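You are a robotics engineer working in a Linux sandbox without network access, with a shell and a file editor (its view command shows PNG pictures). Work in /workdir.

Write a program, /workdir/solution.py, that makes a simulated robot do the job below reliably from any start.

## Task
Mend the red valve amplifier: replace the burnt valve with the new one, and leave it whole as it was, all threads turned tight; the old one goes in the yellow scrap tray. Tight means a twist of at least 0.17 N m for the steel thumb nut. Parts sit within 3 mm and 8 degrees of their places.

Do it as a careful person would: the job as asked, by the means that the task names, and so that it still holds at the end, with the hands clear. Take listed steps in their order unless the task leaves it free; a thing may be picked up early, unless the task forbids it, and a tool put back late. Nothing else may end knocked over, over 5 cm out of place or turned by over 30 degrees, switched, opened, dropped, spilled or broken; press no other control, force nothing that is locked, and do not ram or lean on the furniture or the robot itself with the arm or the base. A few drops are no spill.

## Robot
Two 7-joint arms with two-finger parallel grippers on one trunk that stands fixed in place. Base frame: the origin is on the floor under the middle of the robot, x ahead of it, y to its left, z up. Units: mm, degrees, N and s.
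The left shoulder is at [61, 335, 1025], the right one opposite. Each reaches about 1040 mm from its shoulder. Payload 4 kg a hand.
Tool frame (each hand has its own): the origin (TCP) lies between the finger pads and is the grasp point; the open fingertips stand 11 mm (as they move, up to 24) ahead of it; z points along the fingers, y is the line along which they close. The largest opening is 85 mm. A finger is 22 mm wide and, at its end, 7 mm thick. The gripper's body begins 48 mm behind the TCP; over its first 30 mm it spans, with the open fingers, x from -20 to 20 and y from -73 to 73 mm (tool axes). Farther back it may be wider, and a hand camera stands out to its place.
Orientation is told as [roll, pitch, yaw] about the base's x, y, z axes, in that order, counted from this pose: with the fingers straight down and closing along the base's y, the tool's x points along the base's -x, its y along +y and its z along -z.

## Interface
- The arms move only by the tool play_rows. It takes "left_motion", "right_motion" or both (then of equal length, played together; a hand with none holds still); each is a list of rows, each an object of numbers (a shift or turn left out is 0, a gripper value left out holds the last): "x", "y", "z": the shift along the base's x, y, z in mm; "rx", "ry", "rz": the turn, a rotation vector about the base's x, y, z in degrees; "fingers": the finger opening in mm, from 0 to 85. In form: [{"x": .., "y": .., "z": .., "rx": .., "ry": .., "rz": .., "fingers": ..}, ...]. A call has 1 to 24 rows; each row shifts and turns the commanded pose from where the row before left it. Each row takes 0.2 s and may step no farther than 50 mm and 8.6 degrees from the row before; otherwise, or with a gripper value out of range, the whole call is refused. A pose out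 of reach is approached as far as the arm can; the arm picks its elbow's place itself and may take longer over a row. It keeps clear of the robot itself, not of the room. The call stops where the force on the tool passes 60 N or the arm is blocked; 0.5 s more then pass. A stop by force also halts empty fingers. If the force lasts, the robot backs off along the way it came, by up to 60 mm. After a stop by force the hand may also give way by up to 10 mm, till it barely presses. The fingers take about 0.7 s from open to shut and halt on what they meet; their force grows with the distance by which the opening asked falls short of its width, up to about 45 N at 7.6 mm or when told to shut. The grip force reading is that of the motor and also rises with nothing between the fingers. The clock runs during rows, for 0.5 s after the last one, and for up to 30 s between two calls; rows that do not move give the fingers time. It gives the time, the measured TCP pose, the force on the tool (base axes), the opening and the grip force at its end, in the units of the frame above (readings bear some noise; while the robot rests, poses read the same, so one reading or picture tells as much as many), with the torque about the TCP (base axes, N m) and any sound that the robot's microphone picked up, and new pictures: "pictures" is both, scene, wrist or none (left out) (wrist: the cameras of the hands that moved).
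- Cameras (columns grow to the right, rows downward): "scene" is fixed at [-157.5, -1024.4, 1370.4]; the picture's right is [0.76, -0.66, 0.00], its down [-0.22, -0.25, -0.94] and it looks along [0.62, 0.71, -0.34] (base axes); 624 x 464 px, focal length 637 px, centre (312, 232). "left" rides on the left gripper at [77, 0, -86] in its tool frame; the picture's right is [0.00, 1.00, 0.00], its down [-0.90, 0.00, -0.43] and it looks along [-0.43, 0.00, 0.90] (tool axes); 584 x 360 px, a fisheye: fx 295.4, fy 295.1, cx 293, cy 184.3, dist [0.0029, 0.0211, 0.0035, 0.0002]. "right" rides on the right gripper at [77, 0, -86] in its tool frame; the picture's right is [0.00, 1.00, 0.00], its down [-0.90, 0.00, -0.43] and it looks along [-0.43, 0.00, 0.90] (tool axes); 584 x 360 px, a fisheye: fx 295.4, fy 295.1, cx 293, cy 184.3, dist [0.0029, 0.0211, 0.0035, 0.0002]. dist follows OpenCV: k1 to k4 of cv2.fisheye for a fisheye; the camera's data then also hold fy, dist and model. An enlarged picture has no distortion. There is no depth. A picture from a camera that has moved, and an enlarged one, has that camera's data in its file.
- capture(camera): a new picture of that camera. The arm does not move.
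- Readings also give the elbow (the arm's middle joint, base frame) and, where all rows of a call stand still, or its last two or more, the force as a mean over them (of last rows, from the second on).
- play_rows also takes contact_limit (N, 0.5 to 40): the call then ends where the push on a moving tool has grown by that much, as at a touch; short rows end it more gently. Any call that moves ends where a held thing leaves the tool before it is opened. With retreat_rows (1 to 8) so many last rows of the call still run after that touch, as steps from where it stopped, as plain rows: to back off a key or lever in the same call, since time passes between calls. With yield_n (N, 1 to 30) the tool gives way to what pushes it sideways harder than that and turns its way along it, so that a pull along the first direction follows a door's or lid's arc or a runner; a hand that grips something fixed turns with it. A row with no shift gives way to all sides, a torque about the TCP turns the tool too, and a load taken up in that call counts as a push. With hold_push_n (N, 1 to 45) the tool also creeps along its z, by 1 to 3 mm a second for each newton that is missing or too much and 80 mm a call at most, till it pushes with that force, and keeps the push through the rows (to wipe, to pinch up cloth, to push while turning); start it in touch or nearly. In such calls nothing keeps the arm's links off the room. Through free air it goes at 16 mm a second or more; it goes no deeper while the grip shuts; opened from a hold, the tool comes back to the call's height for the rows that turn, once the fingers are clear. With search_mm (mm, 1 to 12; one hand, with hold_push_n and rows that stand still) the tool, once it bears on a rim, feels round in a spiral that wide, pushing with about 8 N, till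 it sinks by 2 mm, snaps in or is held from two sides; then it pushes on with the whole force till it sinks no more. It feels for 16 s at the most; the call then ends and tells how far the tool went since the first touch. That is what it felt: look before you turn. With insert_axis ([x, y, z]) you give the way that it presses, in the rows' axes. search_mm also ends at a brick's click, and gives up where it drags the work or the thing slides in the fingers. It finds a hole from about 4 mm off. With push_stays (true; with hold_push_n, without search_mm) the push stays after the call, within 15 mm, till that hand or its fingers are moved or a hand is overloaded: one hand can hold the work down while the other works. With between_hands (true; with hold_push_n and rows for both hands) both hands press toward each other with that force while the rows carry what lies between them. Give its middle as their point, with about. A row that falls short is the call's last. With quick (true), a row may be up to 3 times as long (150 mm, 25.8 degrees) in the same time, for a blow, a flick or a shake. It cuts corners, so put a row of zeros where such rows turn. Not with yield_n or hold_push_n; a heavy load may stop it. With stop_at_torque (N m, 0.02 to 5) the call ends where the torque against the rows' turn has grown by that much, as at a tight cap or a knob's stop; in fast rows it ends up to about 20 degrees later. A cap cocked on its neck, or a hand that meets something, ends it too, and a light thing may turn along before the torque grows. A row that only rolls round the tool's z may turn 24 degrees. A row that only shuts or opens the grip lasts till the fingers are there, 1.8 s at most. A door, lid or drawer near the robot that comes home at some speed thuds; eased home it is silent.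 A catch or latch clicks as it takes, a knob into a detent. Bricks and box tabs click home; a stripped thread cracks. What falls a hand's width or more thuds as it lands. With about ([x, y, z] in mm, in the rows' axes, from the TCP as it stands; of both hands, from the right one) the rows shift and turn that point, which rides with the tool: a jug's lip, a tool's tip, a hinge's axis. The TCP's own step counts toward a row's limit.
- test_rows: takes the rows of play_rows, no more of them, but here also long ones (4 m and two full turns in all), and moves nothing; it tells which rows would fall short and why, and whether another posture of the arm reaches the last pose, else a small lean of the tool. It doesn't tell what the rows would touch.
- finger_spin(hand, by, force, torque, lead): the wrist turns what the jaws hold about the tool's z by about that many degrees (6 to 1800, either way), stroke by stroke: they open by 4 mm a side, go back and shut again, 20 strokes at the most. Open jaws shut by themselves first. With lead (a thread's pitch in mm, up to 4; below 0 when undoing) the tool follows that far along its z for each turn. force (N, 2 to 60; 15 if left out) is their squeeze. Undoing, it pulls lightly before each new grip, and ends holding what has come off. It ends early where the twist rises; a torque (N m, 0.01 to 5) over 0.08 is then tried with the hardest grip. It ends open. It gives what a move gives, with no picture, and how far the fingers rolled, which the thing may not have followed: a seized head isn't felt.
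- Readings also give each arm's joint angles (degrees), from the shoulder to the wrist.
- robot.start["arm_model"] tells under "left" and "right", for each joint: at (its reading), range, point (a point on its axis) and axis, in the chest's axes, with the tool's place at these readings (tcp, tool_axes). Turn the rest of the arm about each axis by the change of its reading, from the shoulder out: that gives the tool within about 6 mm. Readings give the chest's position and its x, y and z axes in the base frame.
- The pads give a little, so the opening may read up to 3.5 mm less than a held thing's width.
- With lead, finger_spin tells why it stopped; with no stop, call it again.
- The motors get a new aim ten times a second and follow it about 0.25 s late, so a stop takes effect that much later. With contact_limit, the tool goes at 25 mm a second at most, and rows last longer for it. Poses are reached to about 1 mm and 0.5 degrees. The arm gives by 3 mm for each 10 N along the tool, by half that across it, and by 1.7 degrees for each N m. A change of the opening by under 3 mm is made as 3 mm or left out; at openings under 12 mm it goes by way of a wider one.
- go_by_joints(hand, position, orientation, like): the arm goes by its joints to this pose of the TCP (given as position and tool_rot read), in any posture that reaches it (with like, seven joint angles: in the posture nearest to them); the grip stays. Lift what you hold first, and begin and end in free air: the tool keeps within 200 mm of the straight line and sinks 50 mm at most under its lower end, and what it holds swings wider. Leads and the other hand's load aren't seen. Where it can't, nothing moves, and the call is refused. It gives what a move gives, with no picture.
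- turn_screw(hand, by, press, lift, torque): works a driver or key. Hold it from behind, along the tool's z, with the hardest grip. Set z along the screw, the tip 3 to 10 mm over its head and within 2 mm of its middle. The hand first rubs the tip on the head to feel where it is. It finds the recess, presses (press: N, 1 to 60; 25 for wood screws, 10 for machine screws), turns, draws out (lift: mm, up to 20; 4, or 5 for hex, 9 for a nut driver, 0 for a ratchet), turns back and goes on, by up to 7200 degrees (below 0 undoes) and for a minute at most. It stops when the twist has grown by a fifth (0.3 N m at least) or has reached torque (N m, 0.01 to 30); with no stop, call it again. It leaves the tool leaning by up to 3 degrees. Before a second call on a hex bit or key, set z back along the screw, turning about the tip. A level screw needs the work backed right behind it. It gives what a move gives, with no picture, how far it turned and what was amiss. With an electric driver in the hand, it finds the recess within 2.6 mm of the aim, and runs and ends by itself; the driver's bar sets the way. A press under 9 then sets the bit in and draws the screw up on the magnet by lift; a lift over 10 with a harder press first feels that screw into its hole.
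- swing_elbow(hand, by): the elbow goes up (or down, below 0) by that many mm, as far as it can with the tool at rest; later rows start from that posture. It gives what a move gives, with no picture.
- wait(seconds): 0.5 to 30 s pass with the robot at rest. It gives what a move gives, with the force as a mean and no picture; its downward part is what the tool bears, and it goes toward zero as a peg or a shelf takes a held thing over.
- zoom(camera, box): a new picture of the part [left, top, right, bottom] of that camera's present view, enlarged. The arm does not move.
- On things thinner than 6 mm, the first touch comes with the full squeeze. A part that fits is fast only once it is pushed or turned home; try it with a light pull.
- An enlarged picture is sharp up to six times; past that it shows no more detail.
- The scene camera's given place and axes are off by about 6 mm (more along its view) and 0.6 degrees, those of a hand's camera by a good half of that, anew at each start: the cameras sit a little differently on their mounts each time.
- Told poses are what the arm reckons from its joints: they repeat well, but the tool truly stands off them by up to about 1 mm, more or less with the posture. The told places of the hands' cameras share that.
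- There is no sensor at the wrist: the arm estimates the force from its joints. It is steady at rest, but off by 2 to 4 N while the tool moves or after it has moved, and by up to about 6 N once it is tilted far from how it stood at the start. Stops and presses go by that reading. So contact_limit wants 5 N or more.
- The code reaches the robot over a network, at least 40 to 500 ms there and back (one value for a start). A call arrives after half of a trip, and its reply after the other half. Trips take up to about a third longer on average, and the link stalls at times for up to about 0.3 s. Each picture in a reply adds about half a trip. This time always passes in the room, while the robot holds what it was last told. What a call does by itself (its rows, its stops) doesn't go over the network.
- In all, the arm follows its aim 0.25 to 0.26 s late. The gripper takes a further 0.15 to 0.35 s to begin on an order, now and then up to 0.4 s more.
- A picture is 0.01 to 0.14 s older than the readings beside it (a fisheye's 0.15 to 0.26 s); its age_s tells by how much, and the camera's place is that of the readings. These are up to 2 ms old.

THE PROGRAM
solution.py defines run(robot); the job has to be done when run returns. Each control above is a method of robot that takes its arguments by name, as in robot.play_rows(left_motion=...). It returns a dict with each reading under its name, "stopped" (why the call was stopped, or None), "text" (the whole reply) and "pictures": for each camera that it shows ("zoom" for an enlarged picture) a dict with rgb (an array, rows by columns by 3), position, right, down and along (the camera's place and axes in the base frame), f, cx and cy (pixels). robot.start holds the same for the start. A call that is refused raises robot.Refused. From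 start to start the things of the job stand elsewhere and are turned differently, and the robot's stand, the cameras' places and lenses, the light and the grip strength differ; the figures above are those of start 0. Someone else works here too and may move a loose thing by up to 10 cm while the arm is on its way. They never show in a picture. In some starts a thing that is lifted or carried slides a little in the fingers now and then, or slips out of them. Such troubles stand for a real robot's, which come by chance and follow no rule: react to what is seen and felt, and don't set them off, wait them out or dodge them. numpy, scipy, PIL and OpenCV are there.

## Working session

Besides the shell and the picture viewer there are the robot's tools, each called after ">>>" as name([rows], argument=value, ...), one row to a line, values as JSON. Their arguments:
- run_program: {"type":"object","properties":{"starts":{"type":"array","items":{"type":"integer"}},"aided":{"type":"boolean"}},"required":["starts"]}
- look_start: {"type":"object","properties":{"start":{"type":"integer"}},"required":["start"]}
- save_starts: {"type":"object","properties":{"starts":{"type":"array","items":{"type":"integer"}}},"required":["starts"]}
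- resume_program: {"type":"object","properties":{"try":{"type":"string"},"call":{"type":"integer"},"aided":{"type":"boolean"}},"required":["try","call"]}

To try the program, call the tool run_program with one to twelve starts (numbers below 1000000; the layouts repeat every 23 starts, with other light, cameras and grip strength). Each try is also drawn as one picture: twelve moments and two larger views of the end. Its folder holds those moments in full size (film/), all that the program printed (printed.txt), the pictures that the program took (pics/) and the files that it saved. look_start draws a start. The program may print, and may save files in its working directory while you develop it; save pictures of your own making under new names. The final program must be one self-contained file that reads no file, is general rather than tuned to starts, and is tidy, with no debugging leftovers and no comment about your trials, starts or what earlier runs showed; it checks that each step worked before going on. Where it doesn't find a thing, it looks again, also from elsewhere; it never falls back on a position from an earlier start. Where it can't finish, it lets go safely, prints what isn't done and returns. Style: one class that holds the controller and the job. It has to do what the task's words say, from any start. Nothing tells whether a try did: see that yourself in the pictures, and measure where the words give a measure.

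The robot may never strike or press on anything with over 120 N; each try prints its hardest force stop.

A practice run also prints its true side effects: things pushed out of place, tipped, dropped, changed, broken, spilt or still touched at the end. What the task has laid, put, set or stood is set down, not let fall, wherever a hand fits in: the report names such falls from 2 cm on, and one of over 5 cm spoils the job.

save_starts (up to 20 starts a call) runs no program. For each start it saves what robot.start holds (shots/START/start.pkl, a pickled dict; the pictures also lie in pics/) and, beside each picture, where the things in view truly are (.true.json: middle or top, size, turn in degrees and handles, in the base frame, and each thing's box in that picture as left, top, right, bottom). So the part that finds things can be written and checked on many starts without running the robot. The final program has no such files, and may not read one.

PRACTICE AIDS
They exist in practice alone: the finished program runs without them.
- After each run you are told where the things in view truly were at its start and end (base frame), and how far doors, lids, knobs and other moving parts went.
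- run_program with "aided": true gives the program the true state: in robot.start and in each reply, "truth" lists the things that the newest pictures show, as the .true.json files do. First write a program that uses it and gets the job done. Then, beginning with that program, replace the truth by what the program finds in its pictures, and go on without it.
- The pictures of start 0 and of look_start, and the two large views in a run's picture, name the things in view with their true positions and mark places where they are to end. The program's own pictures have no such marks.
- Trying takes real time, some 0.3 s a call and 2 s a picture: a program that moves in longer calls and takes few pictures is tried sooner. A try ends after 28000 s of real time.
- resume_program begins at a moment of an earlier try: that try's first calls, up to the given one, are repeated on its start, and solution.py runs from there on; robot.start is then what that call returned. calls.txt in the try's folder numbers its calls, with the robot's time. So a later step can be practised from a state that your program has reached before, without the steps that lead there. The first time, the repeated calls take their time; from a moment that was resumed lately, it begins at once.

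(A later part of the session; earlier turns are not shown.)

```bash
cd /workdir && ls && ls dev src && cat build.sh && wc -l src/* && cat src/p0_head* src/p1_geometry* src/p2_parts*
```

```text
__pycache__
build.sh
dev
dv.py
mont.py
pics
runs
shots
solution.py
src
start0
sv.py
tools_layout.py
v.py
dev:
base.py
bench.py
calib.py
collect.py
dropper.py
dry.py
e1.py
e10.py
e11.py
e2.py
e3.py
e4.py
e5.py
e6.py
e7.py
e8.py
e9.py
edit.py
extra.py
fit.py
flip.py
hooks.py
insp.py
off.py
pre.py

src:
p0_head.py
p1_geometry.py
p2_parts.py
p3_vision.py
p4_job.py
#!/bin/bash
# build.sh            -> final ; build.sh dev [LAST] [RESUME]
cd /workdir
cat src/p0_head.py src/p1_geometry.py src/p2_parts.py src/p3_vision.py src/p4_job.py > solution.py
if [ "$1" = dev ]; then cat dev/hooks.py >> solution.py; echo "LAST = ${2:-None}" >> solution.py; if [ -n "$3" ]; then echo "RESUME = '/workdir/runs/$3.pkl'" >> solution.py; else echo "RESUME = None" >> solution.py; fi; [ -f dev/extra.py ] && cat dev/extra.py >> solution.py; fi
python -m py_compile solution.py && wc -l solution.py
   26 src/p0_head.py
  107 src/p1_geometry.py
   78 src/p2_parts.py
  280 src/p3_vision.py
  859 src/p4_job.py
 1350 total
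"""Mends the valve amplifier.

The thumb nuts and the guard come off and are parked on the table, the burnt valve is laid in the
scrap tray, the new one is pushed into the socket, and guard and nuts go back on. Things are found
by laying the edges of their shapes onto the pictures of the hands' cameras. Units: mm, degrees, N.
"""
from collections import namedtuple
from types import SimpleNamespace

import cv2
import numpy as np
from numpy.linalg import inv, norm
from scipy import ndimage
from scipy.spatial.transform import Rotation

HANDS = ('right', 'left')
DOWN = np.diag([-1., 1., -1.])
ROW_KEYS = ('x', 'y', 'z', 'rx', 'ry', 'rz')
ROW_TURN = 7.5
UPPER_ARM, FOREARM, WRIST, STRETCH = 421, 314.5, 309.5, 728
JOINT_SIGNS = {'left': (-1, 1, 1, 1, 1, 1, 1), 'right': (1, 1, -1, 1, -1, 1, -1)}
MOUNT_DOUBT = (4, 4, 7, .4, .4, .4)
MOUNT_GUESSES = (0, -9, 9)
POSE_DOUBT = (.5, .5, .5, .1, .1, .1)
SEEN, SURE = .5, .65

# ---------------------------------------------------------------- geometry
# A pose is a 4 x 4 matrix; the helpers also take stacks of poses.

def frame(rotation=np.eye(3), position=(0, 0, 0)):
    rotation, position = np.asarray(rotation, float), np.asarray(position, float)
    pose = np.zeros(np.broadcast_shapes(rotation.shape[:-2], position.shape[:-1]) + (4, 4))
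    pose[..., :3, :3], pose[..., :3, 3], pose[..., 3, 3] = rotation, position, 1
    return pose


def shift(x=0, y=0, z=0):
    return frame(position=np.stack(np.broadcast_arrays(x, y, z), -1))


def turn(axis, degrees):
    """A turn about 'x', 'y' or 'z'."""
    angle = np.radians(degrees)
    pose = frame(position=np.zeros(np.shape(angle) + (3,)))
    i, j = {'x': (1, 2), 'y': (2, 0), 'z': (0, 1)}[axis]
    pose[..., i, i] = pose[..., j, j] = np.cos(angle)
    pose[..., j, i], pose[..., i, j] = np.sin(angle), -np.sin(angle)
    return pose


def nudge(six):
    """A small motion: three shifts in mm and a rotation vector in degrees."""
    return frame(Rotation.from_rotvec(six[3:], degrees=True).as_matrix(), six[:3])


def place(pose, points):
    return np.asarray(points, float) @ np.swapaxes(pose[..., :3, :3], -1, -2) + (
        pose[..., :3, 3] if pose.ndim == 2 else pose[..., None, :3, 3])


def where(pose):
    return pose[..., :3, 3]


def between(a, b):
    """The shift and the rotation vector, in base axes, that lead from a to b."""
    rotation = Rotation.from_matrix(b[:3, :3] @ a[:3, :3].T)
    return np.r_[where(b) - where(a), rotation.as_rotvec(degrees=True)]


def heading(vector):
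    return np.degrees(np.arctan2(vector[..., 1], vector[..., 0]))


def tilt(pose):
    """How far the z axis of a pose is from upright."""
    return np.degrees(np.arccos(np.clip(pose[..., 2, 2], -1, 1)))


def wrapped(degrees):
    return (degrees + 180) % 360 - 180


def pointing(azimuth, lean, roll):
    """The tool leaning out of straight down toward an azimuth; roll 180 has the camera on top."""
    return turn('z', azimuth) @ turn('y', -np.asarray(lean)) @ frame(DOWN) @ turn('z', roll)


def combinations(*ranges):
    return [values.ravel() for values in np.meshgrid(*ranges, indexing='ij')]


def sweep(a, b, step, extra_roll=0):
    """Poses from a to b: the tool's z swings the shortest way while the tool rolls about it."""
    swing = Rotation.align_vectors([b[:3, 2]], [a[:3, 2]])[0]
    rest = (swing.as_matrix() @ a[:3, :3]).T @ b[:3, :3]
    roll = heading(rest[:, 0])
    roll -= 360 * extra_roll * (1 if roll > 0 else -1)
    angle = np.hypot(np.degrees(swing.magnitude()), roll)
    count = int(np.ceil(max(norm(where(b) - where(a)) / step, angle / ROW_TURN, 1)))
    part = np.arange(1, count + 1) / count
    rotation = Rotation.from_rotvec(np.outer(part, swing.as_rotvec())).as_matrix() @ a[:3, :3]
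    return frame(rotation, where(a) + np.outer(part, where(b) - where(a))) @ turn('z', part * roll)


def as_rows(start, poses):
    steps = [between(a, b) for a, b in zip([start, *poses[:-1]], poses)]
    return [dict(zip(ROW_KEYS, map(float, step))) for step in steps]


def posture(hand, shoulder, poses, swivel):
    """Joint angles for tool poses, with the elbow swung outward from the top by swivel degrees.

    Also gives the line from the shoulder to the wrist."""
    side = 1 if hand == 'left' else -1
    span = where(poses) - WRIST * poses[..., :3, 2] - shoulder
    stretch = norm(span, axis=-1, keepdims=True)
    along = span / stretch
    outward = np.cross([0, 0, 1], along)
    outward /= norm(outward, axis=-1, keepdims=True)
    upward = np.cross(along, outward)
    ahead = np.clip((UPPER_ARM ** 2 - FOREARM ** 2 + stretch ** 2) / (2 * stretch), -UPPER_ARM, UPPER_ARM - 1)
    swivel = np.radians(swivel)
    upper = ahead * along + np.sqrt(UPPER_ARM ** 2 - ahead ** 2) * (
        np.cos(swivel) * upward + side * np.sin(swivel) * outward)
    link, angles = frame(), []
    for direction in upper, span - upper, poses[..., :3, 2]:
        local = np.einsum('...ji,...j->...i', link[..., :3, :3], direction)
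        bend = np.degrees(np.arctan2(norm(local[..., :2], axis=-1), local[..., 2]))
        link = link @ turn('z', heading(local)) @ turn('y', bend)
        angles += [heading(local), bend]
    angles.append(heading(np.einsum('...ji,...j->...i', link[..., :3, :3], poses[..., :3, 0])) + 180)
    return wrapped(np.stack(angles, -1) * JOINT_SIGNS[hand]), span


# ---------------------------------------------------------------- the parts
# A solid stands upright in its thing's frame. It has a middle, half widths, and a rounding of its
# corners and of its top; it shows the edges of its top, foot and sides that 'tfs' names.
Solid = namedtuple('Solid', 'x y a b foot top shows corner dome', defaults=('', 0, 0))
# A kind of thing has stances in which it may be found on a level surface, each with the height at
# which its outline then lies, rests in which it may be put down, grips (tool poses in its frame),
# and spins that leave it the same.
Kind = namedtuple('Kind', 'solids middle size stances rests grips spins width lift', defaults=(None,) * 5)
# An aim names the poses to which a thing may go, the hands and grips that may take it there, and each goal's worth.
Aim = namedtuple('Aim', 'goals hands grips worth', defaults=(0,))


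def cylinder(x, y, radius, foot, top, shows='', dome=0):
    return Solid(x, y, radius, radius, foot, top, shows, radius, dome)


def moved(solids, pose):
    x, y, z = where(pose)
    return [part._replace(x=part.x + x, y=part.y + y, foot=part.foot + z, top=part.top + z) for part in solids]


def headings(step, span=360):
    return turn('z', np.arange(0, span, step))


def lying(radius, balance, step):
    return shift(z=radius) @ headings(step) @ turn('y', 90) @ shift(z=-balance)


def upended(height, step):
    return shift(z=height) @ headings(step) @ turn('x', 180)


def grips(heights, depth, leans, azimuths=(0,)):
    """Tool poses that have a point of the thing's axis between the pads, depth ahead of the tool's origin."""
    height, lean, azimuth, roll = combinations(heights, leans, azimuths, (0, 180))
    return shift(z=height) @ pointing(azimuth, lean, roll) @ shift(z=-depth)


TABLE_HEIGHT, CHASSIS_HEIGHT, TRAY_FLOOR = 750, 46, 4
STUD_X, STUD_HEIGHT, FLANGE = 126, 14, 3
SOCKET, IN_HOLDER = shift(46, 0, 1.5), shift(z=14)
THREAD, STROKE, TIGHT = 5, 68, .25

CHASSIS = Solid(0, 35.6, 159, 84.1, -CHASSIS_HEIGHT, -2, 't')
AMPLIFIER = Kind(
    [CHASSIS, Solid(-10, -54, 95, 9, -36, -10), cylinder(-8, 88, 12, 0, 52),
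     Solid(75, 90.3, 43.4, 12.5, 0, 50.8, 't'), Solid(75, 90, 33, 23, 0, 44),
     Solid(-85, 90.3, 35.3, 12.5, 0, 42.9, 't'), Solid(-85, 90, 27, 23, 0, 37),
     cylinder(-STUD_X, 0, 2.5, 0, STUD_HEIGHT), cylinder(STUD_X, 0, 2.5, 0, STUD_HEIGHT),
     cylinder(-20, 0, 11.5, 0, 62), cylinder(-60, 0, 11.5, 0, 62),
     cylinder(46, 0, 17, 0, 11.6, 't'), cylinder(46, 0, 9.5, 0, 11.6, 't')],
    (0, 35, 0), 200, [(shift(z=CHASSIS_HEIGHT) @ headings(4), CHASSIS_HEIGHT)])
GUARD = Kind(
    [Solid(0, 0, 87.5, 27.6, 0, 86.5, 'ts'), Solid(0, 0, 141.8, 18.2, 0, 1.2, 't')],
    (0, 0, 50), 145, [(headings(5, 180), 88)], headings(15),
    grips([66], 4, range(-45, 46, 15)), headings(360), 56, 100)
NUT = Kind(
    [cylinder(0, 0, 12.5, 6, 15.8, 'tfs'), cylinder(0, 0, 6.5, 0, 6, 'f'), cylinder(0, 0, 2.8, 0, 15.8, 'tf')],
    (0, 0, 8), 20, [(headings(360), 16), (shift(z=5) @ headings(15) @ turn('y', 50), 15),
                    (lying(12, 11, 6), 12), (upended(16, 360), 10)],
    np.r_[headings(30), lying(13, 11, 30), upended(16, 30)],
    np.r_[grips([8], 18, [0]), grips([11], 19, (30, 45, 60, 90)), grips([1.5], 15, [120]), grips([0], 13, [135]),
          grips([11], 20.5, [180])], headings(15), 24, 50)
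VALVE = Kind(
    [cylinder(0, 0, 15.8, 11.6, 28.6, 'tfs'), cylinder(0, 0, 14.9, 28.6, 79.8, 'ts', 14.9),
     cylinder(0, 0, 8.9, 0, 11.6, 's')],
    (0, 0, 39.5), 45, [(lying(15.5, 39.5, 6), 15.5), (headings(360), 28)], lying(15.5, 39.5, 18),
    grips((45, 52), 16, range(0, 91, 15)), headings(15), 30, 60)
HOLDER = Kind(
    [Solid(0, 0, 27.6, 27.6, 0, 24, 't')],
    (0, 0, 20), 45, [(headings(8, 90), 25)], None, grips([18], 12, (-20, 0, 20), (0, 90)), headings(360), 55, 40)
TRAY = Kind(
    [Solid(0, 0, 62, 72, 0, TRAY_FLOOR)] + [Solid(x, 0, 1.3, 66, 0, 30, 't') for x in (-61.2, 61.2)]
    + [Solid(0, y, 56, 1.3, 0, 30, 't') for y in (-71.2, 71.2)],
    (0, 0, 20), 100, [(headings(5, 180), 30)])
```

```bash
cd /workdir && cat src/p3_vision*
```

```text
# ---------------------------------------------------------------- shapes

def distance(solids, points):
    """The signed distance from points to the nearest of the solids, all in one frame."""
    nearest = np.full(points.shape[:-1], np.inf, np.float32)
    x, y, z = np.moveaxis(points.astype(np.float32), -1, 0)
    for part in solids:
        across, along = abs(x - part.x) - (part.a - part.corner), abs(y - part.y) - (part.b - part.corner)
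        wall = np.hypot(across.clip(0), along.clip(0)) + np.maximum(across, along).clip(None, 0)
        wall = wall - part.corner + part.dome
        end = np.maximum(part.foot - z, z - part.top + part.dome)
        gap = np.hypot(wall.clip(0), end.clip(0)) + np.maximum(wall, end).clip(None, 0) - part.dome
        nearest = np.minimum(nearest, gap)
    return nearest


def edges(part, eye):
    """The rims and the outline of a solid as seen from an eye, as pairs of end points."""
    arc = np.linspace(0, 90, 8 if part.corner else 1) + np.arange(0, 360, 90)[:, None]
    signs = np.array([[1, 1], [-1, 1], [-1, -1], [1, -1]])[:, None]
    ring = signs * [part.a - part.corner, part.b - part.corner] + [part.x, part.y]
    ring = (ring + part.corner * np.stack([np.cos(np.radians(arc)), np.sin(np.radians(arc))], -1)).reshape(-1, 2)
    ring = ring[norm(np.roll(ring, -1, 0) - ring, axis=1) > .01]
    side = np.roll(ring, -1, 0) - ring
    facing = ((eye[:2] - ring) * side[:, ::-1] * [1, -1]).sum(1) > 0
    upright = (facing != np.roll(facing, 1)) | (part.corner == 0)
    foot, top = (np.c_[ring, np.full(len(ring), z)] for z in (part.foot, part.top - part.dome))
    loops = [foot, top]
    if part.dome:
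        centre = np.array([part.x, part.y, part.top - part.dome])
        near = part.dome / norm(eye - centre)
        toward = Rotation.align_vectors([eye - centre], [[0, 0, 1]])[0]
        circle = turn('z', np.arange(0, 360, 12))[:, :3, 0] * np.sqrt(1 - near ** 2) + [0, 0, near]
        loops[1] = centre + part.dome * toward.apply(circle)
    lines = {'t': np.stack([loops[1], np.roll(loops[1], -1, 0)], 1),
             'f': np.stack([loops[0], np.roll(loops[0], -1, 0)], 1),
             's': np.stack([foot[upright], top[upright]], 1)}
    return np.concatenate([lines[kind] for kind in part.shows])


def samples(solids, eye, count):
    """Points along the edges of each solid that the solids do not hide, and the edges' directions."""
    found = []
    for lines in filter(len, (edges(part, eye) for part in solids if part.shows)):
        length = norm(lines[:, 1] - lines[:, 0], axis=1)
        ends = np.cumsum(length)
        marks = np.arange(.5, ends[-1], np.clip(ends[-1] / count, 1, norm(eye) / 50))
        index = np.searchsorted(ends, marks)
        directions = (lines[index, 1] - lines[index, 0]) / length[index, None]
        found.append(np.c_[lines[index, 1] - directions * (ends[index] - marks)[:, None], directions])
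    points, directions = np.hsplit(np.concatenate(found), 2)
    shown = ~hidden(solids, points, eye) & (distance(solids, points) > -.3)
    return points[shown], directions[shown]


def hidden(solids, points, eye):
    rays = eye - points
    rays /= norm(rays, axis=1, keepdims=True)
    steps = np.r_[1, 2, 3.5, 5:30:3, 32:130:7]
    return (distance(solids, points[:, None] + rays[:, None] * steps[:, None]) < -.35).any(1)


def body_points(solids):
    """Points that fill the solids."""
    found = []
    for part in solids:
        limits = (part.x - part.a, part.x + part.a), (part.y - part.b, part.y + part.b), (part.foot, part.top)
        points = np.transpose(combinations(*(np.linspace(a, b, int((b - a) / 22) + 3) for a, b in limits)))
        found.append(points[distance([part], points) < .1])
    return np.concatenate(found)


def hand_spheres(width):
    """The gripper with its camera and the wrist as spheres in the tool frame: x, y, z, radius."""
    half, tip = width / 2, fingertip(width)
    side = [(x, half + 3.75, tip - back, 3.75) for x in (-7.5, 0, 7.5) for back in (3.5, 10, 17)]
    side += [(x, half + y, tip, 0) for x in (-11, 11) for y in (.5, 7)]
    side += [(x, half + y, tip - back, r) for x in (-5, 5) for y, back, r in ((7, 26, 7), (9, 38, 9))]
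    side += [(x, y, z, 12) for x in (-7, 7) for y, z in
             ((half + 20, tip - 52), (half / 2 + 38, -48), (55, -68), (25, -48), (35, -68))]
    side += [(60, 30, -150, 26)]
    middle = [(0, 0, -68, 20), (0, 0, -100, 42), (0, 0, -130, 46), (0, 0, -160, 52), (0, 0, -200, 50),
              (0, 0, -250, 55), (0, 0, -WRIST, 62), (82, 0, -96, 26), (60, 0, -150, 26), (55, 0, -118, 18),
              (-42, 0, -92, 16), (-42, 0, -115, 16)]
    return np.concatenate([side, np.multiply(side, [1, -1, 1, 1]), middle])


def fingertip(width):
    """How far the fingertips stand ahead of the tool's origin."""
    return np.sqrt(57.5 ** 2 - (width / 2 - 5.5) ** 2) - 33


# ---------------------------------------------------------------- pictures

def pixels(lens, points):
    """Where points, given in the camera's frame, show in its picture."""
    x, y, z = np.moveaxis(points, -1, 0)
    if lens.get('dist') is None:
        scale = 1 / np.maximum(z, 1)
    else:
        off_axis = np.hypot(x, y) + 1e-6
        angle = np.arctan2(off_axis, z)
        scale = angle * np.polyval([*lens['dist'][::-1], 1], angle ** 2) / off_axis
    return np.stack([lens['cx'] + lens['f'] * x * scale, lens['cy'] + lens.get('fy', lens['f']) * y * scale], -1)


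def lookup(image, uv):
    """The image's values at any array of pixel places; 0 outside of it."""
    flat = uv.reshape(-1, 2).astype(np.float32) - .5
    grid = np.resize(flat, (len(flat) // 2048 + 1, 2048, 2))
    values = cv2.remap(image, grid, None, cv2.INTER_LINEAR)
    return values.reshape(-1, image.shape[2])[:len(flat)].reshape(uv.shape[:-1] + image.shape[2:])


def inside(view, uv, border):
    return ((uv > border) & (uv < np.array(view.image.shape[1::-1]) - border)).all(-1)


def edge_field(image):
    """The direction of the edges as a double angle, about 1 long on clear ones."""
    smooth = np.log(cv2.GaussianBlur(image, (0, 0), 1.2) + 12)
    gx, gy = (cv2.Sobel(smooth, -1, *order) / 8 for order in ((1, 0), (0, 1)))
    field = np.dstack([(gx ** 2 - gy ** 2).sum(2), 2 * (gx * gy).sum(2)])
    return field / (norm(field, axis=2, keepdims=True) + .04 ** 2)


def edge_offsets(image, uv, normals, reach):
    """How far along its normal each point lies from the likeliest edge, and how clear that edge is."""
    span = int(np.clip(reach * 1.5, 3, 60))
    steps = np.arange(-span - 2., span + 3)
    lines = uv[:, None] + steps[:, None] * normals[:, None]
    left, right = (lookup(image, lines + side * normals[:, None, ::-1] * [1, -1]) for side in (-1.2, 1.2))
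    profile = (left + right) / 2
    slope = norm(profile[:, 2:] - profile[:, :-2], axis=2) / 2
    askew = norm(left - right, axis=2)[:, 2:-2] / 2.4
    before, peak, after = slope[:, :-2], slope[:, 1:-1], slope[:, 2:]
    contrast = (peak - 1.5 * askew).clip(0) / (norm(profile[:, 2:-2], axis=2) + 40)
    clear = contrast ** 2 / (contrast ** 2 + .015 ** 2) * (peak >= before) * (peak > after)
    offsets = steps[2:-2] + (after - before) / np.maximum(4 * peak - 2 * before - 2 * after, 1e-3) * (clear > 0)
    best = np.argmax(clear * contrast ** .25 * np.exp(-(offsets / reach) ** 2), 1)
    return offsets[np.arange(len(uv)), best], clear[np.arange(len(uv)), best]


def camera_pose(picture):
    return frame(np.c_[picture['right'], picture['down'], picture['along']], picture['position'])


def as_view(picture, mount, spheres):
    """A picture made ready for measuring, with a mask of what the robot's own spheres leave free."""
    pose = camera_pose(picture) @ mount
    free = np.ones(picture['rgb'].shape[:2] + (1,), np.float32)
    centres = place(inv(pose), spheres[:, :3])
    for centre, radius in zip(centres, spheres[:, 3] + 3):
        if centre[2] > radius + 15:
            toward = Rotation.align_vectors([centre], [[0, 0, 1]])[0]
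            rim = centre + toward.apply(turn('z', np.arange(0, 360, 30))[:, :3, 0]) * radius
            cv2.fillConvexPoly(free, pixels(picture, rim).clip(-5000, 5000).astype(np.int32), 0)
    return SimpleNamespace(lens=picture, pose=pose, free=free, fields={}, image=picture['rgb'].astype(np.float32))


def remounted(view, mount):
    return SimpleNamespace(**{**vars(view), 'pose': view.pose @ mount})


def image_of(view, points):
    return pixels(view.lens, place(inv(view.pose), points))


def sight(view, solids, pose, others):
    """A view with the edge points of solids that it shows and the edges' directions, in the base frame."""
    eye = where(view.pose)
    points, directions = samples(solids, place(inv(pose), eye), 100)
    points, directions = place(pose, points), directions @ pose[:3, :3].T
    uv = image_of(view, points)
    crosswise = norm(np.cross(points - eye, directions), axis=1) > .3 * norm(points - eye, axis=1)
    shown = inside(view, uv, 8) & (lookup(view.free, uv)[:, 0] > .9) & crosswise
    for other in others:
        local = inv(other.pose)
        shown &= ~hidden(other.kind.solids, place(local, points), place(local, eye))
    return view, points[shown], directions[shown]


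def normals_in_picture(tangents):
    return tangents[..., ::-1] * [1, -1] / (norm(tangents, axis=-1, keepdims=True) + 1e-9)


def agreement(view, uv, normals, blur):
    """How well the picture's edges run across the normals, for each row of pixel places."""
    if blur not in view.fields:
        view.fields[blur] = cv2.GaussianBlur(edge_field(view.image) * view.free, (0, 0), blur)
    x, y = normals.T
    return lookup(view.fields[blur], uv).reshape(len(uv), -1) @ np.c_[x * x - y * y, 2 * x * y].ravel()


def align(sights, about, doubt, search, mount_doubt):
    """Lay edge points onto the edges in their pictures, from up to search mm off.

    The points move together, about a frame and by about the doubt of each of its six freedoms; each
    view may move a little, and all of them with their camera on its mount. Gives the points' motion,
    the camera's motion, and for each view the share of its points that then lie on an edge."""
    doubts = np.array([doubt, mount_doubt] + [POSE_DOUBT] * len(sights), float)
    guess = np.zeros(doubts.shape)

    def project(view, points, values):
        return pixels(view.lens, place(inv(view.pose @ nudge(values[6:])) @ about @ nudge(values[:6]) @ inv(about), points))

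    for stage, reach in enumerate([search, 3, 3, 2, 1.5, 1, 1]):
        table = []
        for number, (view, points, directions) in enumerate(sights):
            shares = np.zeros((2, len(doubts)))
            shares[0, 0] = shares[1, 1] = shares[1, 2 + number] = 1
            values = (shares @ (guess * doubts)).ravel()
            uv = project(view, points, values)
            normals = normals_in_picture(project(view, points + directions, values) - uv)
            scale = view.lens['f'] / norm(where(about) - where(view.pose))
            window = max(scale * (reach if stage else 3), 1.5)
            if stage:
                offsets, clear = edge_offsets(view.image, uv, normals, window)
            else:
                blur = max(1, round(scale))
                shifts = np.transpose(combinations(*[np.arange(-reach * scale, reach * scale, blur)] * 2))
                best = np.argmax(agreement(view, uv + shifts[:, None], normals, blur))
                offsets, clear = normals @ shifts[best], np.ones(len(uv))
            slopes = [((project(view, points, values + .01 * unit) - uv) * normals).sum(1) / .01 for unit in np.eye(12)]
            slopes = np.einsum('kin,kp,pi->npi', np.reshape(slopes, (2, 6, -1)), shares, doubts)
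            table.append(np.c_[slopes.reshape(len(uv), -1) / window, offsets / window, clear, 0 * clear + number])
        table = np.concatenate(table)
        slopes, (offsets, clear, number) = table[:, :-3], table[:, -3:].T
        step = np.zeros(guess.size)
        for width in (1, .7, .5, .35, .25) if stage else (10,):
            weighted = slopes.T * clear / (1 + ((offsets - slopes @ step) / width) ** 2) ** 2
            step = np.linalg.solve(weighted @ slopes + np.eye(guess.size), weighted @ offsets - guess.ravel())
        guess += step.reshape(-1, 6)
    motions = list(map(nudge, guess * doubts))
    hits = clear * (abs(offsets - slopes @ step) < .7)
    support = [hits[number == k].mean() for k in range(len(sights))]
    return about @ motions[0] @ inv(about), motions[1], np.array(support)


def chart(centre, radius, height, cell):
    """A square grid of points on a level plane."""
    steps = np.arange(-radius, radius + cell, cell)
    return np.dstack(np.broadcast_arrays(centre[0] + steps, centre[1] + steps[:, None], height))


def from_above(view, grid):
    """A view redrawn on a grid, and where it shows that grid."""
    uv = image_of(view, grid)
    return lookup(view.image, uv), lookup(view.free, uv)[..., 0] * inside(view, uv, 5)


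def tints(view, grid):
    """For a grid: where a view shows it, its brightness, and the logarithms of red to green and green to blue."""
    picture, shown = from_above(view, grid)
    red, green, blue = np.moveaxis(np.log(picture + 5), 2, 0)
    return shown > .9, picture.max(2), red - green, green - blue


def seek(kind, stances, height, views, centre, radius):
    """The poses near a centre at which a kind's outline at some height fits the views best."""
    cell, half = max(kind.size / 35, 1), min(kind.size, 35) + 5
    grid = chart(centre, radius + half * cell, height, cell)
    pictures, shown = zip(*(from_above(view, grid) for view in views))
    field = sum(edge_field(picture) * part[..., None] for picture, part in zip(pictures, shown))
    field = cv2.GaussianBlur(field / np.maximum(sum(shown), 1)[..., None], (0, 0), 1)
    scores = []
    for stance in stances:
        points, directions = samples(kind.solids, place(inv(stance), [0, 0, 5000]), 300)
        points, (x, y, _) = place(stance, points), stance[:3, :3] @ directions.T
        level = abs(points[:, 2] - height) < 10
        template = np.zeros((2 * half + 1, 2 * half + 1, 2), np.float32)
        columns, rows = np.round(points[level, :2] / cell + half).astype(int).T
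        template[rows, columns] = np.c_[y * y - x * x, -2 * x * y][level]
        scores.append(cv2.matchTemplate(field, template, cv2.TM_CCORR) / (norm(template, axis=2).sum() + 1))
    scores = np.array(scores)
    peaks = np.argwhere(scores == ndimage.maximum_filter(scores, (5, 9, 9), mode='wrap'))
    peaks = peaks[np.argsort(-scores[tuple(peaks.T)])[:40]]
    return [shift(*grid[row + half, column + half, :2]) @ stances[k] for k, row, column in peaks]
```

```bash
cd /workdir && sed -n 1,440p src/p4_job.py
```

```text
def middle(thing):
    return place(thing.pose, thing.kind.middle)


class Repair:
    """Moves the arms, keeps track of the things on the table, and does the job step by step.

    A step that goes wrong raises RuntimeError, and is then begun again from how things stand."""

    def __init__(self, robot):
        self.robot = robot
        self.state = dict(robot.start)
        self.heard, self.attempt, self.dice = '', 0, np.random.default_rng(0)
        self.shoulders = {hand: np.add(self.state['arm_model'][hand]['point'][1], self.state['chest position'])
                          for hand in HANDS}
        self.lenses = {hand: robot.start['pictures'][hand] for hand in HANDS}
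        self.cameras = {hand: inv(self.tool(hand)) @ camera_pose(self.lenses[hand]) for hand in HANDS}
        self.mounts = {hand: frame() for hand in HANDS}
        self.doubts = {hand: MOUNT_DOUBT for hand in HANDS}
        self.offsets = {hand: frame() for hand in HANDS}
        self.hands, self.hand, self.held, self.grip = HANDS, None, None, None
        self.table, self.ground, self.margins, self.outline = TABLE_HEIGHT, None, None, None
        self.things, self.cloths = [], []
        self.amplifier = self.add('amplifier', AMPLIFIER, frame(), True)
        self.guard = self.add('guard', GUARD, frame(), True)
        self.nuts = [self.add(f'{side} thumb nut', NUT, shift(x, 0, FLANGE), True)
                     for side, x in (('right', STUD_X), ('left', -STUD_X))]
        self.burnt = self.add('burnt valve', VALVE, SOCKET, True)
        self.new = self.add('new valve', VALVE, SOCKET)
        self.holder = self.add('valve holder', HOLDER)
        self.tray = self.add('scrap tray', TRAY)

    def add(self, name, kind, seat=None, seated=False):
        thing = SimpleNamespace(name=name, kind=kind, seat=seat, seated=seated, pose=None,
                                hand=None, origin=None, doubted=np.inf, moved=np.zeros(3), strokes=0)
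        self.things.append(thing)
        return thing

    def others(self, *but):
        return [thing for thing in self.things if thing.pose is not None and not any(thing is one for one in but)]

    # ------------------------------------------------------------ reach and room

    def tool(self, hand):
        rotation = Rotation.from_euler('xyz', self.state[hand + '_tool_rot'], degrees=True)
        return frame(rotation.as_matrix() @ DOWN, self.state[hand + '_position'])

    def whim(self, like):
        """Chance amounts that vary the choice among poses once a step has failed twice."""
        return self.dice.random(np.shape(like)) * max(self.attempt - 1, 0) / 2

    def reach(self, hands, points):
        return np.min([norm(points - self.shoulders[hand], axis=-1) for hand in hands], 0)

    def nearest_hand(self, point):
        return min(self.hands, key=lambda hand: norm(point - self.shoulders[hand]))

    def ease(self, hand, poses):
        """How far the arm stays from its limits at tool poses; below 0 where it does not reach."""
        margins = []
        for swivel in 5, 40:
            joints, span = posture(hand, self.shoulders[hand], poses, swivel)
            stretch, level = norm(span, axis=-1), norm(span[..., :2], axis=-1)
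            twist, bend, roll = np.moveaxis(joints[..., 4:], -1, 0)
            margins += [STRETCH - stretch, stretch - 330, level - 140, 140 - abs(twist),
                        3 * (112 - bend), 3 * (bend - 12), 168 - abs(roll)]
        return np.min(margins, 0)

    def within_reach(self, hand, poses):
        """The poses, drawn toward the shoulder as far as the arm's length asks."""
        span = where(poses) - WRIST * poses[..., :3, 2] - self.shoulders[hand]
        level = norm(span[..., :2], axis=-1)
        excess = np.maximum(0, level - np.sqrt(np.maximum(STRETCH ** 2 - span[..., 2] ** 2, 1)))
        return frame(position=-span * [1, 1, 0] * (excess / level)[..., None]) @ poses

    def gap(self, points, things):
        gaps = [distance(thing.kind.solids, place(inv(thing.pose), points)) for thing in things]
        return np.min(gaps + [np.full(points.shape[:-1], 1000.)], 0)

    def room(self, poses, spheres, slack=0):
        """How far spheres that ride with the tool stay from all else; the table counts as slack farther."""
        centres = place(poses, spheres[:, :3])
        obstacles = self.others(self.held) + (self.cloths if self.attempt < 4 else [])
        gaps = np.minimum(self.gap(centres, obstacles), centres[..., 2] - self.table + slack)
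        return (gaps - spheres[:, 3]).min(-1)

    def load(self, hand):
        """The hand and what it holds as spheres in the tool's frame."""
        spheres = hand_spheres(self.state[hand + '_width'])
        if self.held is None:
            return spheres
        points = place(inv(self.grip), body_points(self.held.kind.solids))
        return np.r_[spheres, np.c_[points, np.zeros(len(points))]]

    def merit(self, hand, poses, kind):
        """How well the open hand can come down to each of the tool poses; -inf where it cannot."""
        ease = np.minimum(self.ease(hand, poses), self.ease(hand, shift(z=kind.lift) @ poses) + 5)
        room = np.where(ease > -5, 8., 0)
        for height in 0, 12, 30:
            open_ = room > 1
            if open_.any():
                room[open_] = np.minimum(room[open_], self.room(
                    shift(z=height) @ poses[open_], hand_spheres(kind.width + 12), 4))
        return np.where(room > 1, np.minimum(ease, 30) / 30 + room / 4 + tilt(poses) / 120 + self.whim(room), -np.inf)

    # ------------------------------------------------------------ moving

    def call(self, control, **arguments):
        reply = getattr(self.robot, control)(**arguments)
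        self.state.update(reply)
        self.heard += str(reply.get('heard', ''))
        if self.held is not None:
            thing = self.held
            thing.pose = self.tool(self.hand) @ inv(self.grip)
            if self.state[self.hand + '_width'] < thing.kind.width * .55:
                self.held = None
                if norm((middle(thing) - place(thing.origin, thing.kind.middle))[:2]) < 20:
                    thing.pose = thing.origin
                else:
                    thing.pose = shift(z=self.surface(middle(thing)) + 15 - middle(thing)[2]) @ thing.pose
                raise RuntimeError(f'the {thing.name} slipped out of the fingers')
        return reply

    def play(self, rows, **options):
        """Play rows with the hand in use; gives the reason of a stop."""
        for first in range(0, len(rows), 24):
            stopped = self.call('play_rows', **{self.hand + '_motion': rows[first:first + 24]}, **options)['stopped']
            if stopped:
                return stopped

    def here(self):
        return self.tool(self.hand)

    def fingers(self, opening):
        self.play([{'fingers': float(opening)}, {}])

    def glide(self, goal, step=30, **options):
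        return self.play(as_rows(self.here(), sweep(self.here(), goal, step)) + [{}], **options)

    def settle(self, goal):
        for _ in range(3):
            error = between(self.here(), goal)
            if norm(error[:3]) < .6 and norm(error[3:]) < .4:
                break
            self.glide(goal)

    def descend(self, goal, step):
        """Go down to a goal or to a touch; a stop that proves to be no touch is passed."""
        for _ in range(4):
            height = self.here()[2, 3]
            if not self.glide(goal, step, contact_limit=7) or height - self.here()[2, 3] < 1.5:
                break
        return self.here()[2, 3] - goal[2, 3]

    def rise(self, height, step=20):
        self.glide(self.within_reach(self.hand, shift(z=height) @ self.here()), step)

    def use(self, hand):
        """Make a hand the one in use, with the other one out of the way."""
        if self.hand not in (None, hand):
            self.travel(self.rest(self.hand))
        self.hand = hand

    def rest(self, hand):
        x, y, _ = self.shoulders[hand]
        return shift(x + 480, y * 1.4, self.table + 270) @ pointing(np.sign(y) * 15, 20, 180)

    def jump(self, goal):
        """Go to a pose by the joints, into the arm's easiest posture; tells whether there was a way."""
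        like = posture(self.hand, self.shoulders[self.hand], goal, 20)[0]
        angles = Rotation.from_matrix(goal[:3, :3] @ DOWN).as_euler('xyz', degrees=True)
        try:
            self.call('go_by_joints', hand=self.hand, position=where(goal).tolist(), orientation=angles.tolist(),
                      like=like.tolist())
        except self.robot.Refused:
            return False
        return True

    def route(self, goal, level, extra_roll):
        """The legs of a way up to a level, across and down to a goal."""
        start = self.here()
        corners = [start] + [shift(z=max(0, level - pose[2, 3])) @ pose for pose in (start, goal)] + [goal]
        legs = [sweep(a, b, 35, extra_roll * (number == 1)) for number, (a, b) in enumerate(zip(corners, corners[1:]))]
        return [self.within_reach(self.hand, leg) for leg in legs]

    def way(self, goal):
        """Rows that lead to a pose by the lowest way that is clear, or None where the arm cannot follow them."""
        spheres, start = self.load(self.hand), self.here()
        ends = np.minimum(self.room(np.array([start, goal]), spheres), 8) - 3
        for extra_roll in 0, 1:
            for level in np.arange(min(start[2, 3], goal[2, 3]), self.table + 400, 20):
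                legs = self.route(goal, level, extra_roll)
                needs = ends[0], 32 if self.held is self.guard else 16, ends[1]
                if all(self.room(leg, spheres).min() > need for leg, need in zip(legs, needs)):
                    break
            poses = np.concatenate(legs)
            trial = as_rows(start, poses[::-(len(poses) // 24 + 1)][::-1])
            if 'short' not in self.robot.test_rows(**{self.hand + '_motion': trial})['text']:
                return [row for begin, leg in zip([start, legs[0][-1], legs[1][-1]], legs)
                        for row in as_rows(begin, leg) + [{}]] + [{}]

    def contorted(self):
        """Whether the wrist has bent over backward, or the shoulder is wound up; an empty arm unwinds early."""
        angles = self.state[self.hand + '_joint angles']
        winding = abs(angles[0]), abs(angles[2])
        return angles[5] < 0 or max(winding) > 155 or (self.held is None and sum(winding) > 200)

    def travel(self, goal):
        """Go to a pose along a clear way, or else high over everything by the joints."""
        rows = self.way(goal)
        stopped = rows and self.play(rows)
        if not stopped and (not rows or self.contorted()):
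            up, across, _ = self.route(goal, self.table + 290, 0)
            self.glide(up[-1])
            above = self.jump(across[-1]) or rows or self.jump(self.rest(self.hand)) and self.jump(across[-1])
            stopped = self.glide(goal) if above else self.play(self.way(goal) or [])
        if stopped or norm(where(self.here()) - where(goal)) > 15:
            raise RuntimeError(f'the {self.hand} hand did not get there: {stopped}')

    # ------------------------------------------------------------ looking

    def picture(self, target=None, span=None):
        """A view from the hand in use: the whole one, or one enlarged to a span round a target."""
        hand, tool = self.hand, self.here()
        if span is None:
            picture = self.call('capture', camera=hand)['pictures'][hand]
        else:
            lens, point = self.lenses[hand], place(inv(tool @ self.cameras[hand]), target)
            size = np.array(lens['rgb'].shape[1::-1])
            half = min(lens['f'] * np.arctan(span / norm(point)), size[1] / 2 - 2)
            centre = np.clip(pixels(lens, point), half + 1, size - half - 1)
            picture = self.call('zoom', camera=hand, box=[*(centre - half).tolist(), *(centre + half).tolist()])
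            picture = picture['pictures']['zoom']
        spheres = hand_spheres(self.state[hand + '_width'])
        view = as_view(picture, self.mounts[hand], np.c_[place(tool, spheres[:, :3]), spheres[:, 3]])
        view.pose = self.offsets[hand] @ view.pose
        return view

    def look(self, hand, target, span, side=0, roll=0, whole=False):
        """A view of a target from one side, with the hand leaning so that its shadow falls short."""
        hand = self.hand if self.held else hand
        self.use(hand)
        if not self.held and self.state[hand + '_width'] < 80:
            self.fingers(85)
        azimuth, lean, back = combinations(range(-90, 91, 15), range(5, 71, 5), range(0, 161, 40))
        poses = shift(*target) @ pointing(heading(target - self.shoulders[hand]) + azimuth, lean, 180 + roll)
        poses = poses @ shift(z=-back - np.clip(1.5 * span, 150, 300))
        cost = abs(azimuth - side) / 30 + abs(lean - 35) / 10 + back / 50 + 2 * self.whim(lean)
        cost += 100 * (self.ease(hand, poses) < 5)
        for index in np.argsort(cost)[:80]:
            if cost[index] < 100 and self.room(poses[index], self.load(hand)) > 25:
                self.travel(poses[index])
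                return self.picture(target, None if whole else span)
        raise RuntimeError(f'the {hand} hand cannot look there')

    def looks(self, hand, target, span):
        return [self.look(hand, target, span, side, side) for side in (-30, 30)]

    def base(self, point):
        """The thing on which another one would rest at a point; None on the bare table."""
        for thing in self.amplifier, self.tray:
            if thing.pose is not None:
                x, y, _ = place(inv(thing.pose), point)
                floor = thing.kind.solids[0]
                if abs(x - floor.x) < floor.a and abs(y - floor.y) < floor.b:
                    return thing

    def surface(self, point):
        base = self.base(point)
        return base.pose[2, 3] + max(base.kind.solids[0].top, 0) if base else self.table

    def assembly(self, thing):
        """The things that go with a thing, and the kind that they make together."""
        if thing is not self.amplifier:
            return [thing], thing.kind
        parts = [part for part in self.things if part.seated]
        return parts, AMPLIFIER._replace(solids=[solid for part in parts for solid in moved(part.kind.solids, part.seat)])

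    def fitted(self, kind, pose, views, others, doubt=(8, 8, .5, 0, 0, 8), about=None):
        """How well the views bear out a pose, and that pose laid onto them."""
        for search in max(kind.size / 16, 5 if about is None else 12), 1:
            sights = [sight(view, kind.solids, pose, others) for view in views]
            if min(len(points) for _, points, _ in sights) < 25:
                return 0, pose
            centre = shift(*np.concatenate([points for _, points, _ in sights]).mean(0))
            motion, _, support = align(sights, centre if about is None else about, doubt, search, self.doubts[self.hand])
            pose = motion @ pose
            if support.mean() < .2:
                break
        return support.mean(), pose

    def spot(self, thing, views, centre, radius):
        """Find a thing near a centre in views; tells whether it is there."""
        parts, kind = self.assembly(thing)
        others = self.others(*parts)
        fits = [(0, None) if thing.pose is None else self.fitted(kind, thing.pose, views, others)]
        if thing.origin is not None and self.base(middle(thing)) is self.amplifier:
            fits += [self.fitted(kind, shift(z=z) @ thing.pose, views, others, (8, 8, 2, 3, 3, 8)) for z in (-7, 7, 14)]
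        if max(support for support, _ in fits) < SURE:
            surfaces = {self.table}
            if thing.pose is not None and kind.grips is not None:
                surfaces |= {self.surface(point) for point in chart(centre, radius, 0, 25).reshape(-1, 3)}
            fits += [fit for surface in surfaces for fit in self.finds(kind, surface, views, others, centre, radius)]
        support, pose = max(fits, key=lambda fit: fit[0])
        if support < SEEN:
            return False
        if thing is self.guard and pose[:3, 0] @ thing.pose[:3, 0] < 0:
            pose = pose @ turn('z', 180)
        for part in parts:
            part.pose = pose @ part.seat if thing is self.amplifier else pose
        return True

    def finds(self, kind, surface, views, others, centre, radius):
        """The likeliest poses of a kind on a surface, each tried both ways round, with their support."""
        for stances, height in kind.stances:
            poses = seek(kind, shift(z=surface) @ stances, surface + height, views, centre, radius)
            for pose in [pose for pose in poses if self.plausible(kind, pose, surface, others)][:12]:
                pivot = shift(*place(pose, kind.middle))
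                for guess in pose, pivot @ turn('z', 180) @ inv(pivot) @ pose:
                    support, found = self.fitted(kind, guess, views, others)
                    yield support * self.plausible(kind, found, surface, others), found

    def plausible(self, kind, pose, surface, others):
        """Whether a thing could rest at a pose: on the table, on that surface, and within nothing else."""
        centre = place(pose, kind.middle)
        if self.outline is not None and cv2.pointPolygonTest(self.outline, centre[:2].tolist(), False) < 0:
            return False
        if kind.grips is not None and abs(self.surface(centre) - surface) > 2:
            return False
        if any(other.kind is kind and norm(middle(other) - centre) < 15 for other in others):
            return False
        return self.gap(place(pose, body_points(kind.solids)), others).min() > -6

    def scan(self, thing, hand, centre, radius, focus=None):
        """Look for a thing from two sides; the new valve is sought together with its holder."""
        hand = hand or self.nearest_hand(centre)
        if focus is not None:
            return self.spot(thing, self.looks(hand, place(thing.pose, focus), 110), middle(thing), radius)
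        if thing is not self.new:
            return self.spot(thing, self.looks(hand, centre, radius + thing.kind.size), centre, radius)
        views = self.looks(hand, centre, max(radius + VALVE.size, 100))
        last, self.new.pose = self.new.pose, None
        if norm(middle(self.holder) - centre) < radius + 65:
            self.spot(self.holder, views, centre, max(radius, 90))
        support, pose = self.fitted(VALVE, self.holder.pose @ IN_HOLDER, views, self.others())
        self.new.pose = pose if support > SEEN else last
        return self.spot(self.new, views, centre, radius)

    def locate(self, thing, hand=None, focus=None, hint=None):
        """Find a thing afresh: where it was, then round about, and at last all over the table."""
        last = thing.pose
        if last is not None:
            hint = middle(thing)
            if self.scan(thing, hand, hint, 25, focus):
                return
        areas = chart(hint, 600, self.table + 20, 200).reshape(-1, 3)
        areas = [area for area in sorted(areas, key=lambda area: norm(area - hint)) if self.worth_a_look(area)]
        for area in [hint] + areas:
            if self.scan(thing, None, area, 130) and self.scan(thing, hand, middle(thing), 25, focus):
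                return
            thing.pose = last
        raise RuntimeError(f'the {thing.name} is nowhere to be seen')

    def worth_a_look(self, point):
        near = self.reach(self.hands, point) < 950 and point[0] > 250
        return near and (self.margins is None or self.margin(chart(point, 80, 0, 40)).max() > 15)

    def check(self, thing, target):
        """Make sure, from where the hand is, that a thing has not been moved; one doubt at a place is enough."""
        parts, kind = self.assembly(thing)
        view = self.picture(target, min(kind.size + 20, 130))
        support, pose = self.fitted(kind, thing.pose, [view], self.others(*parts))
        drift = norm(place(pose, kind.middle) - middle(thing))
        if (support < .35 or drift > 6) and norm(thing.doubted - middle(thing)) > 5:
            thing.doubted = middle(thing)
            raise RuntimeError(f'the {thing.name} seems to have been moved')

    def inspect(self):
        """Tells whether the held thing has sunk or swung in the fingers, and if so notes how it sits now."""
        thing, tool = self.held, self.here()
        view, fits = self.picture(middle(thing), thing.kind.size + 20), []
        view.pose = inv(self.offsets[self.hand]) @ view.pose
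        pads = shift(*place(tool, [0, 0, 14])) @ turn('z', heading(tool[:3, 1]) - 90)
        for sink, angle in zip(*combinations(range(0, thing.kind.lift // 3, 6), (0, -8, 8, -16, 16))):
            guess = pads @ shift(z=-sink) @ turn('y', angle) @ inv(pads) @ thing.pose
            support, pose = self.fitted(thing.kind, guess, [view], [], (1, 1, 3, .3, 1.5, .3), pads)
            ahead, _, sink, _, angle, _ = between(frame(), inv(pads) @ pose @ inv(thing.pose) @ pads)
            fits.append((support - norm([3 * ahead, sink, 2 * angle]) / 150, norm([ahead, sink, angle]), pose))
        support, change, pose = max(fits, key=lambda fit: fit[0])
        if support < .4 or change < 5:
            return False
        thing.pose, self.grip = pose, inv(pose) @ tool
        return True

    # ------------------------------------------------------------ getting to know the table

    def survey(self):
        grid = chart((650, 0), 900, self.table + CHASSIS_HEIGHT, 10)
        redness = 0
        for picture in self.robot.start['pictures'].values():
            shown, bright, red, yellow = tints(as_view(picture, frame(), np.zeros((0, 4))), grid)
            redness += ndimage.gaussian_filter(1. * (shown & (bright > 50) & (red > .55) & (red > 2 * yellow)), 15)
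        hint = grid[np.unravel_index(np.argmax(redness), redness.shape)]
        self.hands = [hand for hand in HANDS if self.reach([hand], hint) < self.reach(HANDS, hint) + 250]
        for self.hand in self.hands:
            if any(self.doubts[self.hand]):
                self.mounts[self.hand] = shift(z=MOUNT_GUESSES[self.attempt % 3])
            if not self.jump(self.rest(self.hand)):
                self.travel(self.rest(self.hand))
        self.hand = None
        self.locate(self.amplifier, hint=hint)
        views = []
        for hand in sorted(self.hands, key=lambda hand: hand != self.hand):
            ends = [nut for nut in self.nuts if self.nearest_hand(middle(nut)) == hand]
            self.calibrate(hand, middle(min(self.nuts, key=lambda nut: norm(middle(nut) - self.shoulders[hand]))))
            for nut in ends:
                for beyond, side in (1.5, -20), (3.2, 20):
                    target = place(self.amplifier.pose, [nut.seat[0, 3] * beyond, 70, -CHASSIS_HEIGHT])
                    views.append(self.look(hand, target, 200, side, whole=True))
        tray = self.map_table(views)
        self.locate(self.tray, hint=tray)
        self.locate(self.holder, hint=place(self.amplifier.pose, [310, 40, 20 - CHASSIS_HEIGHT]))
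        self.locate(self.new, hint=middle(self.holder))

    def calibrate(self, hand, target):
        """Learn how a camera sits on its hand, from views of the amplifier all round a target."""
        parts, kind = self.assembly(self.amplifier)
        views = [self.look(hand, target, 115, side, roll) for side, roll in ((-45, -80), (0, 0), (45, 80))]
        fits = []
        for along in MOUNT_GUESSES:
            pose, mount = self.amplifier.pose, shift(z=along)
            for search in 14, 2:
                sights = [sight(remounted(view, mount), kind.solids, pose, []) for view in views]
                motion, change, support = align(sights, shift(*target), (10, 10, 1, 0, 0, 3), search, MOUNT_DOUBT)
                pose, mount = motion @ pose, mount @ change
            fits.append((support.mean(), pose, mount))
        support, pose, mount = max(fits, key=lambda fit: fit[0])
        if support < SURE:
```

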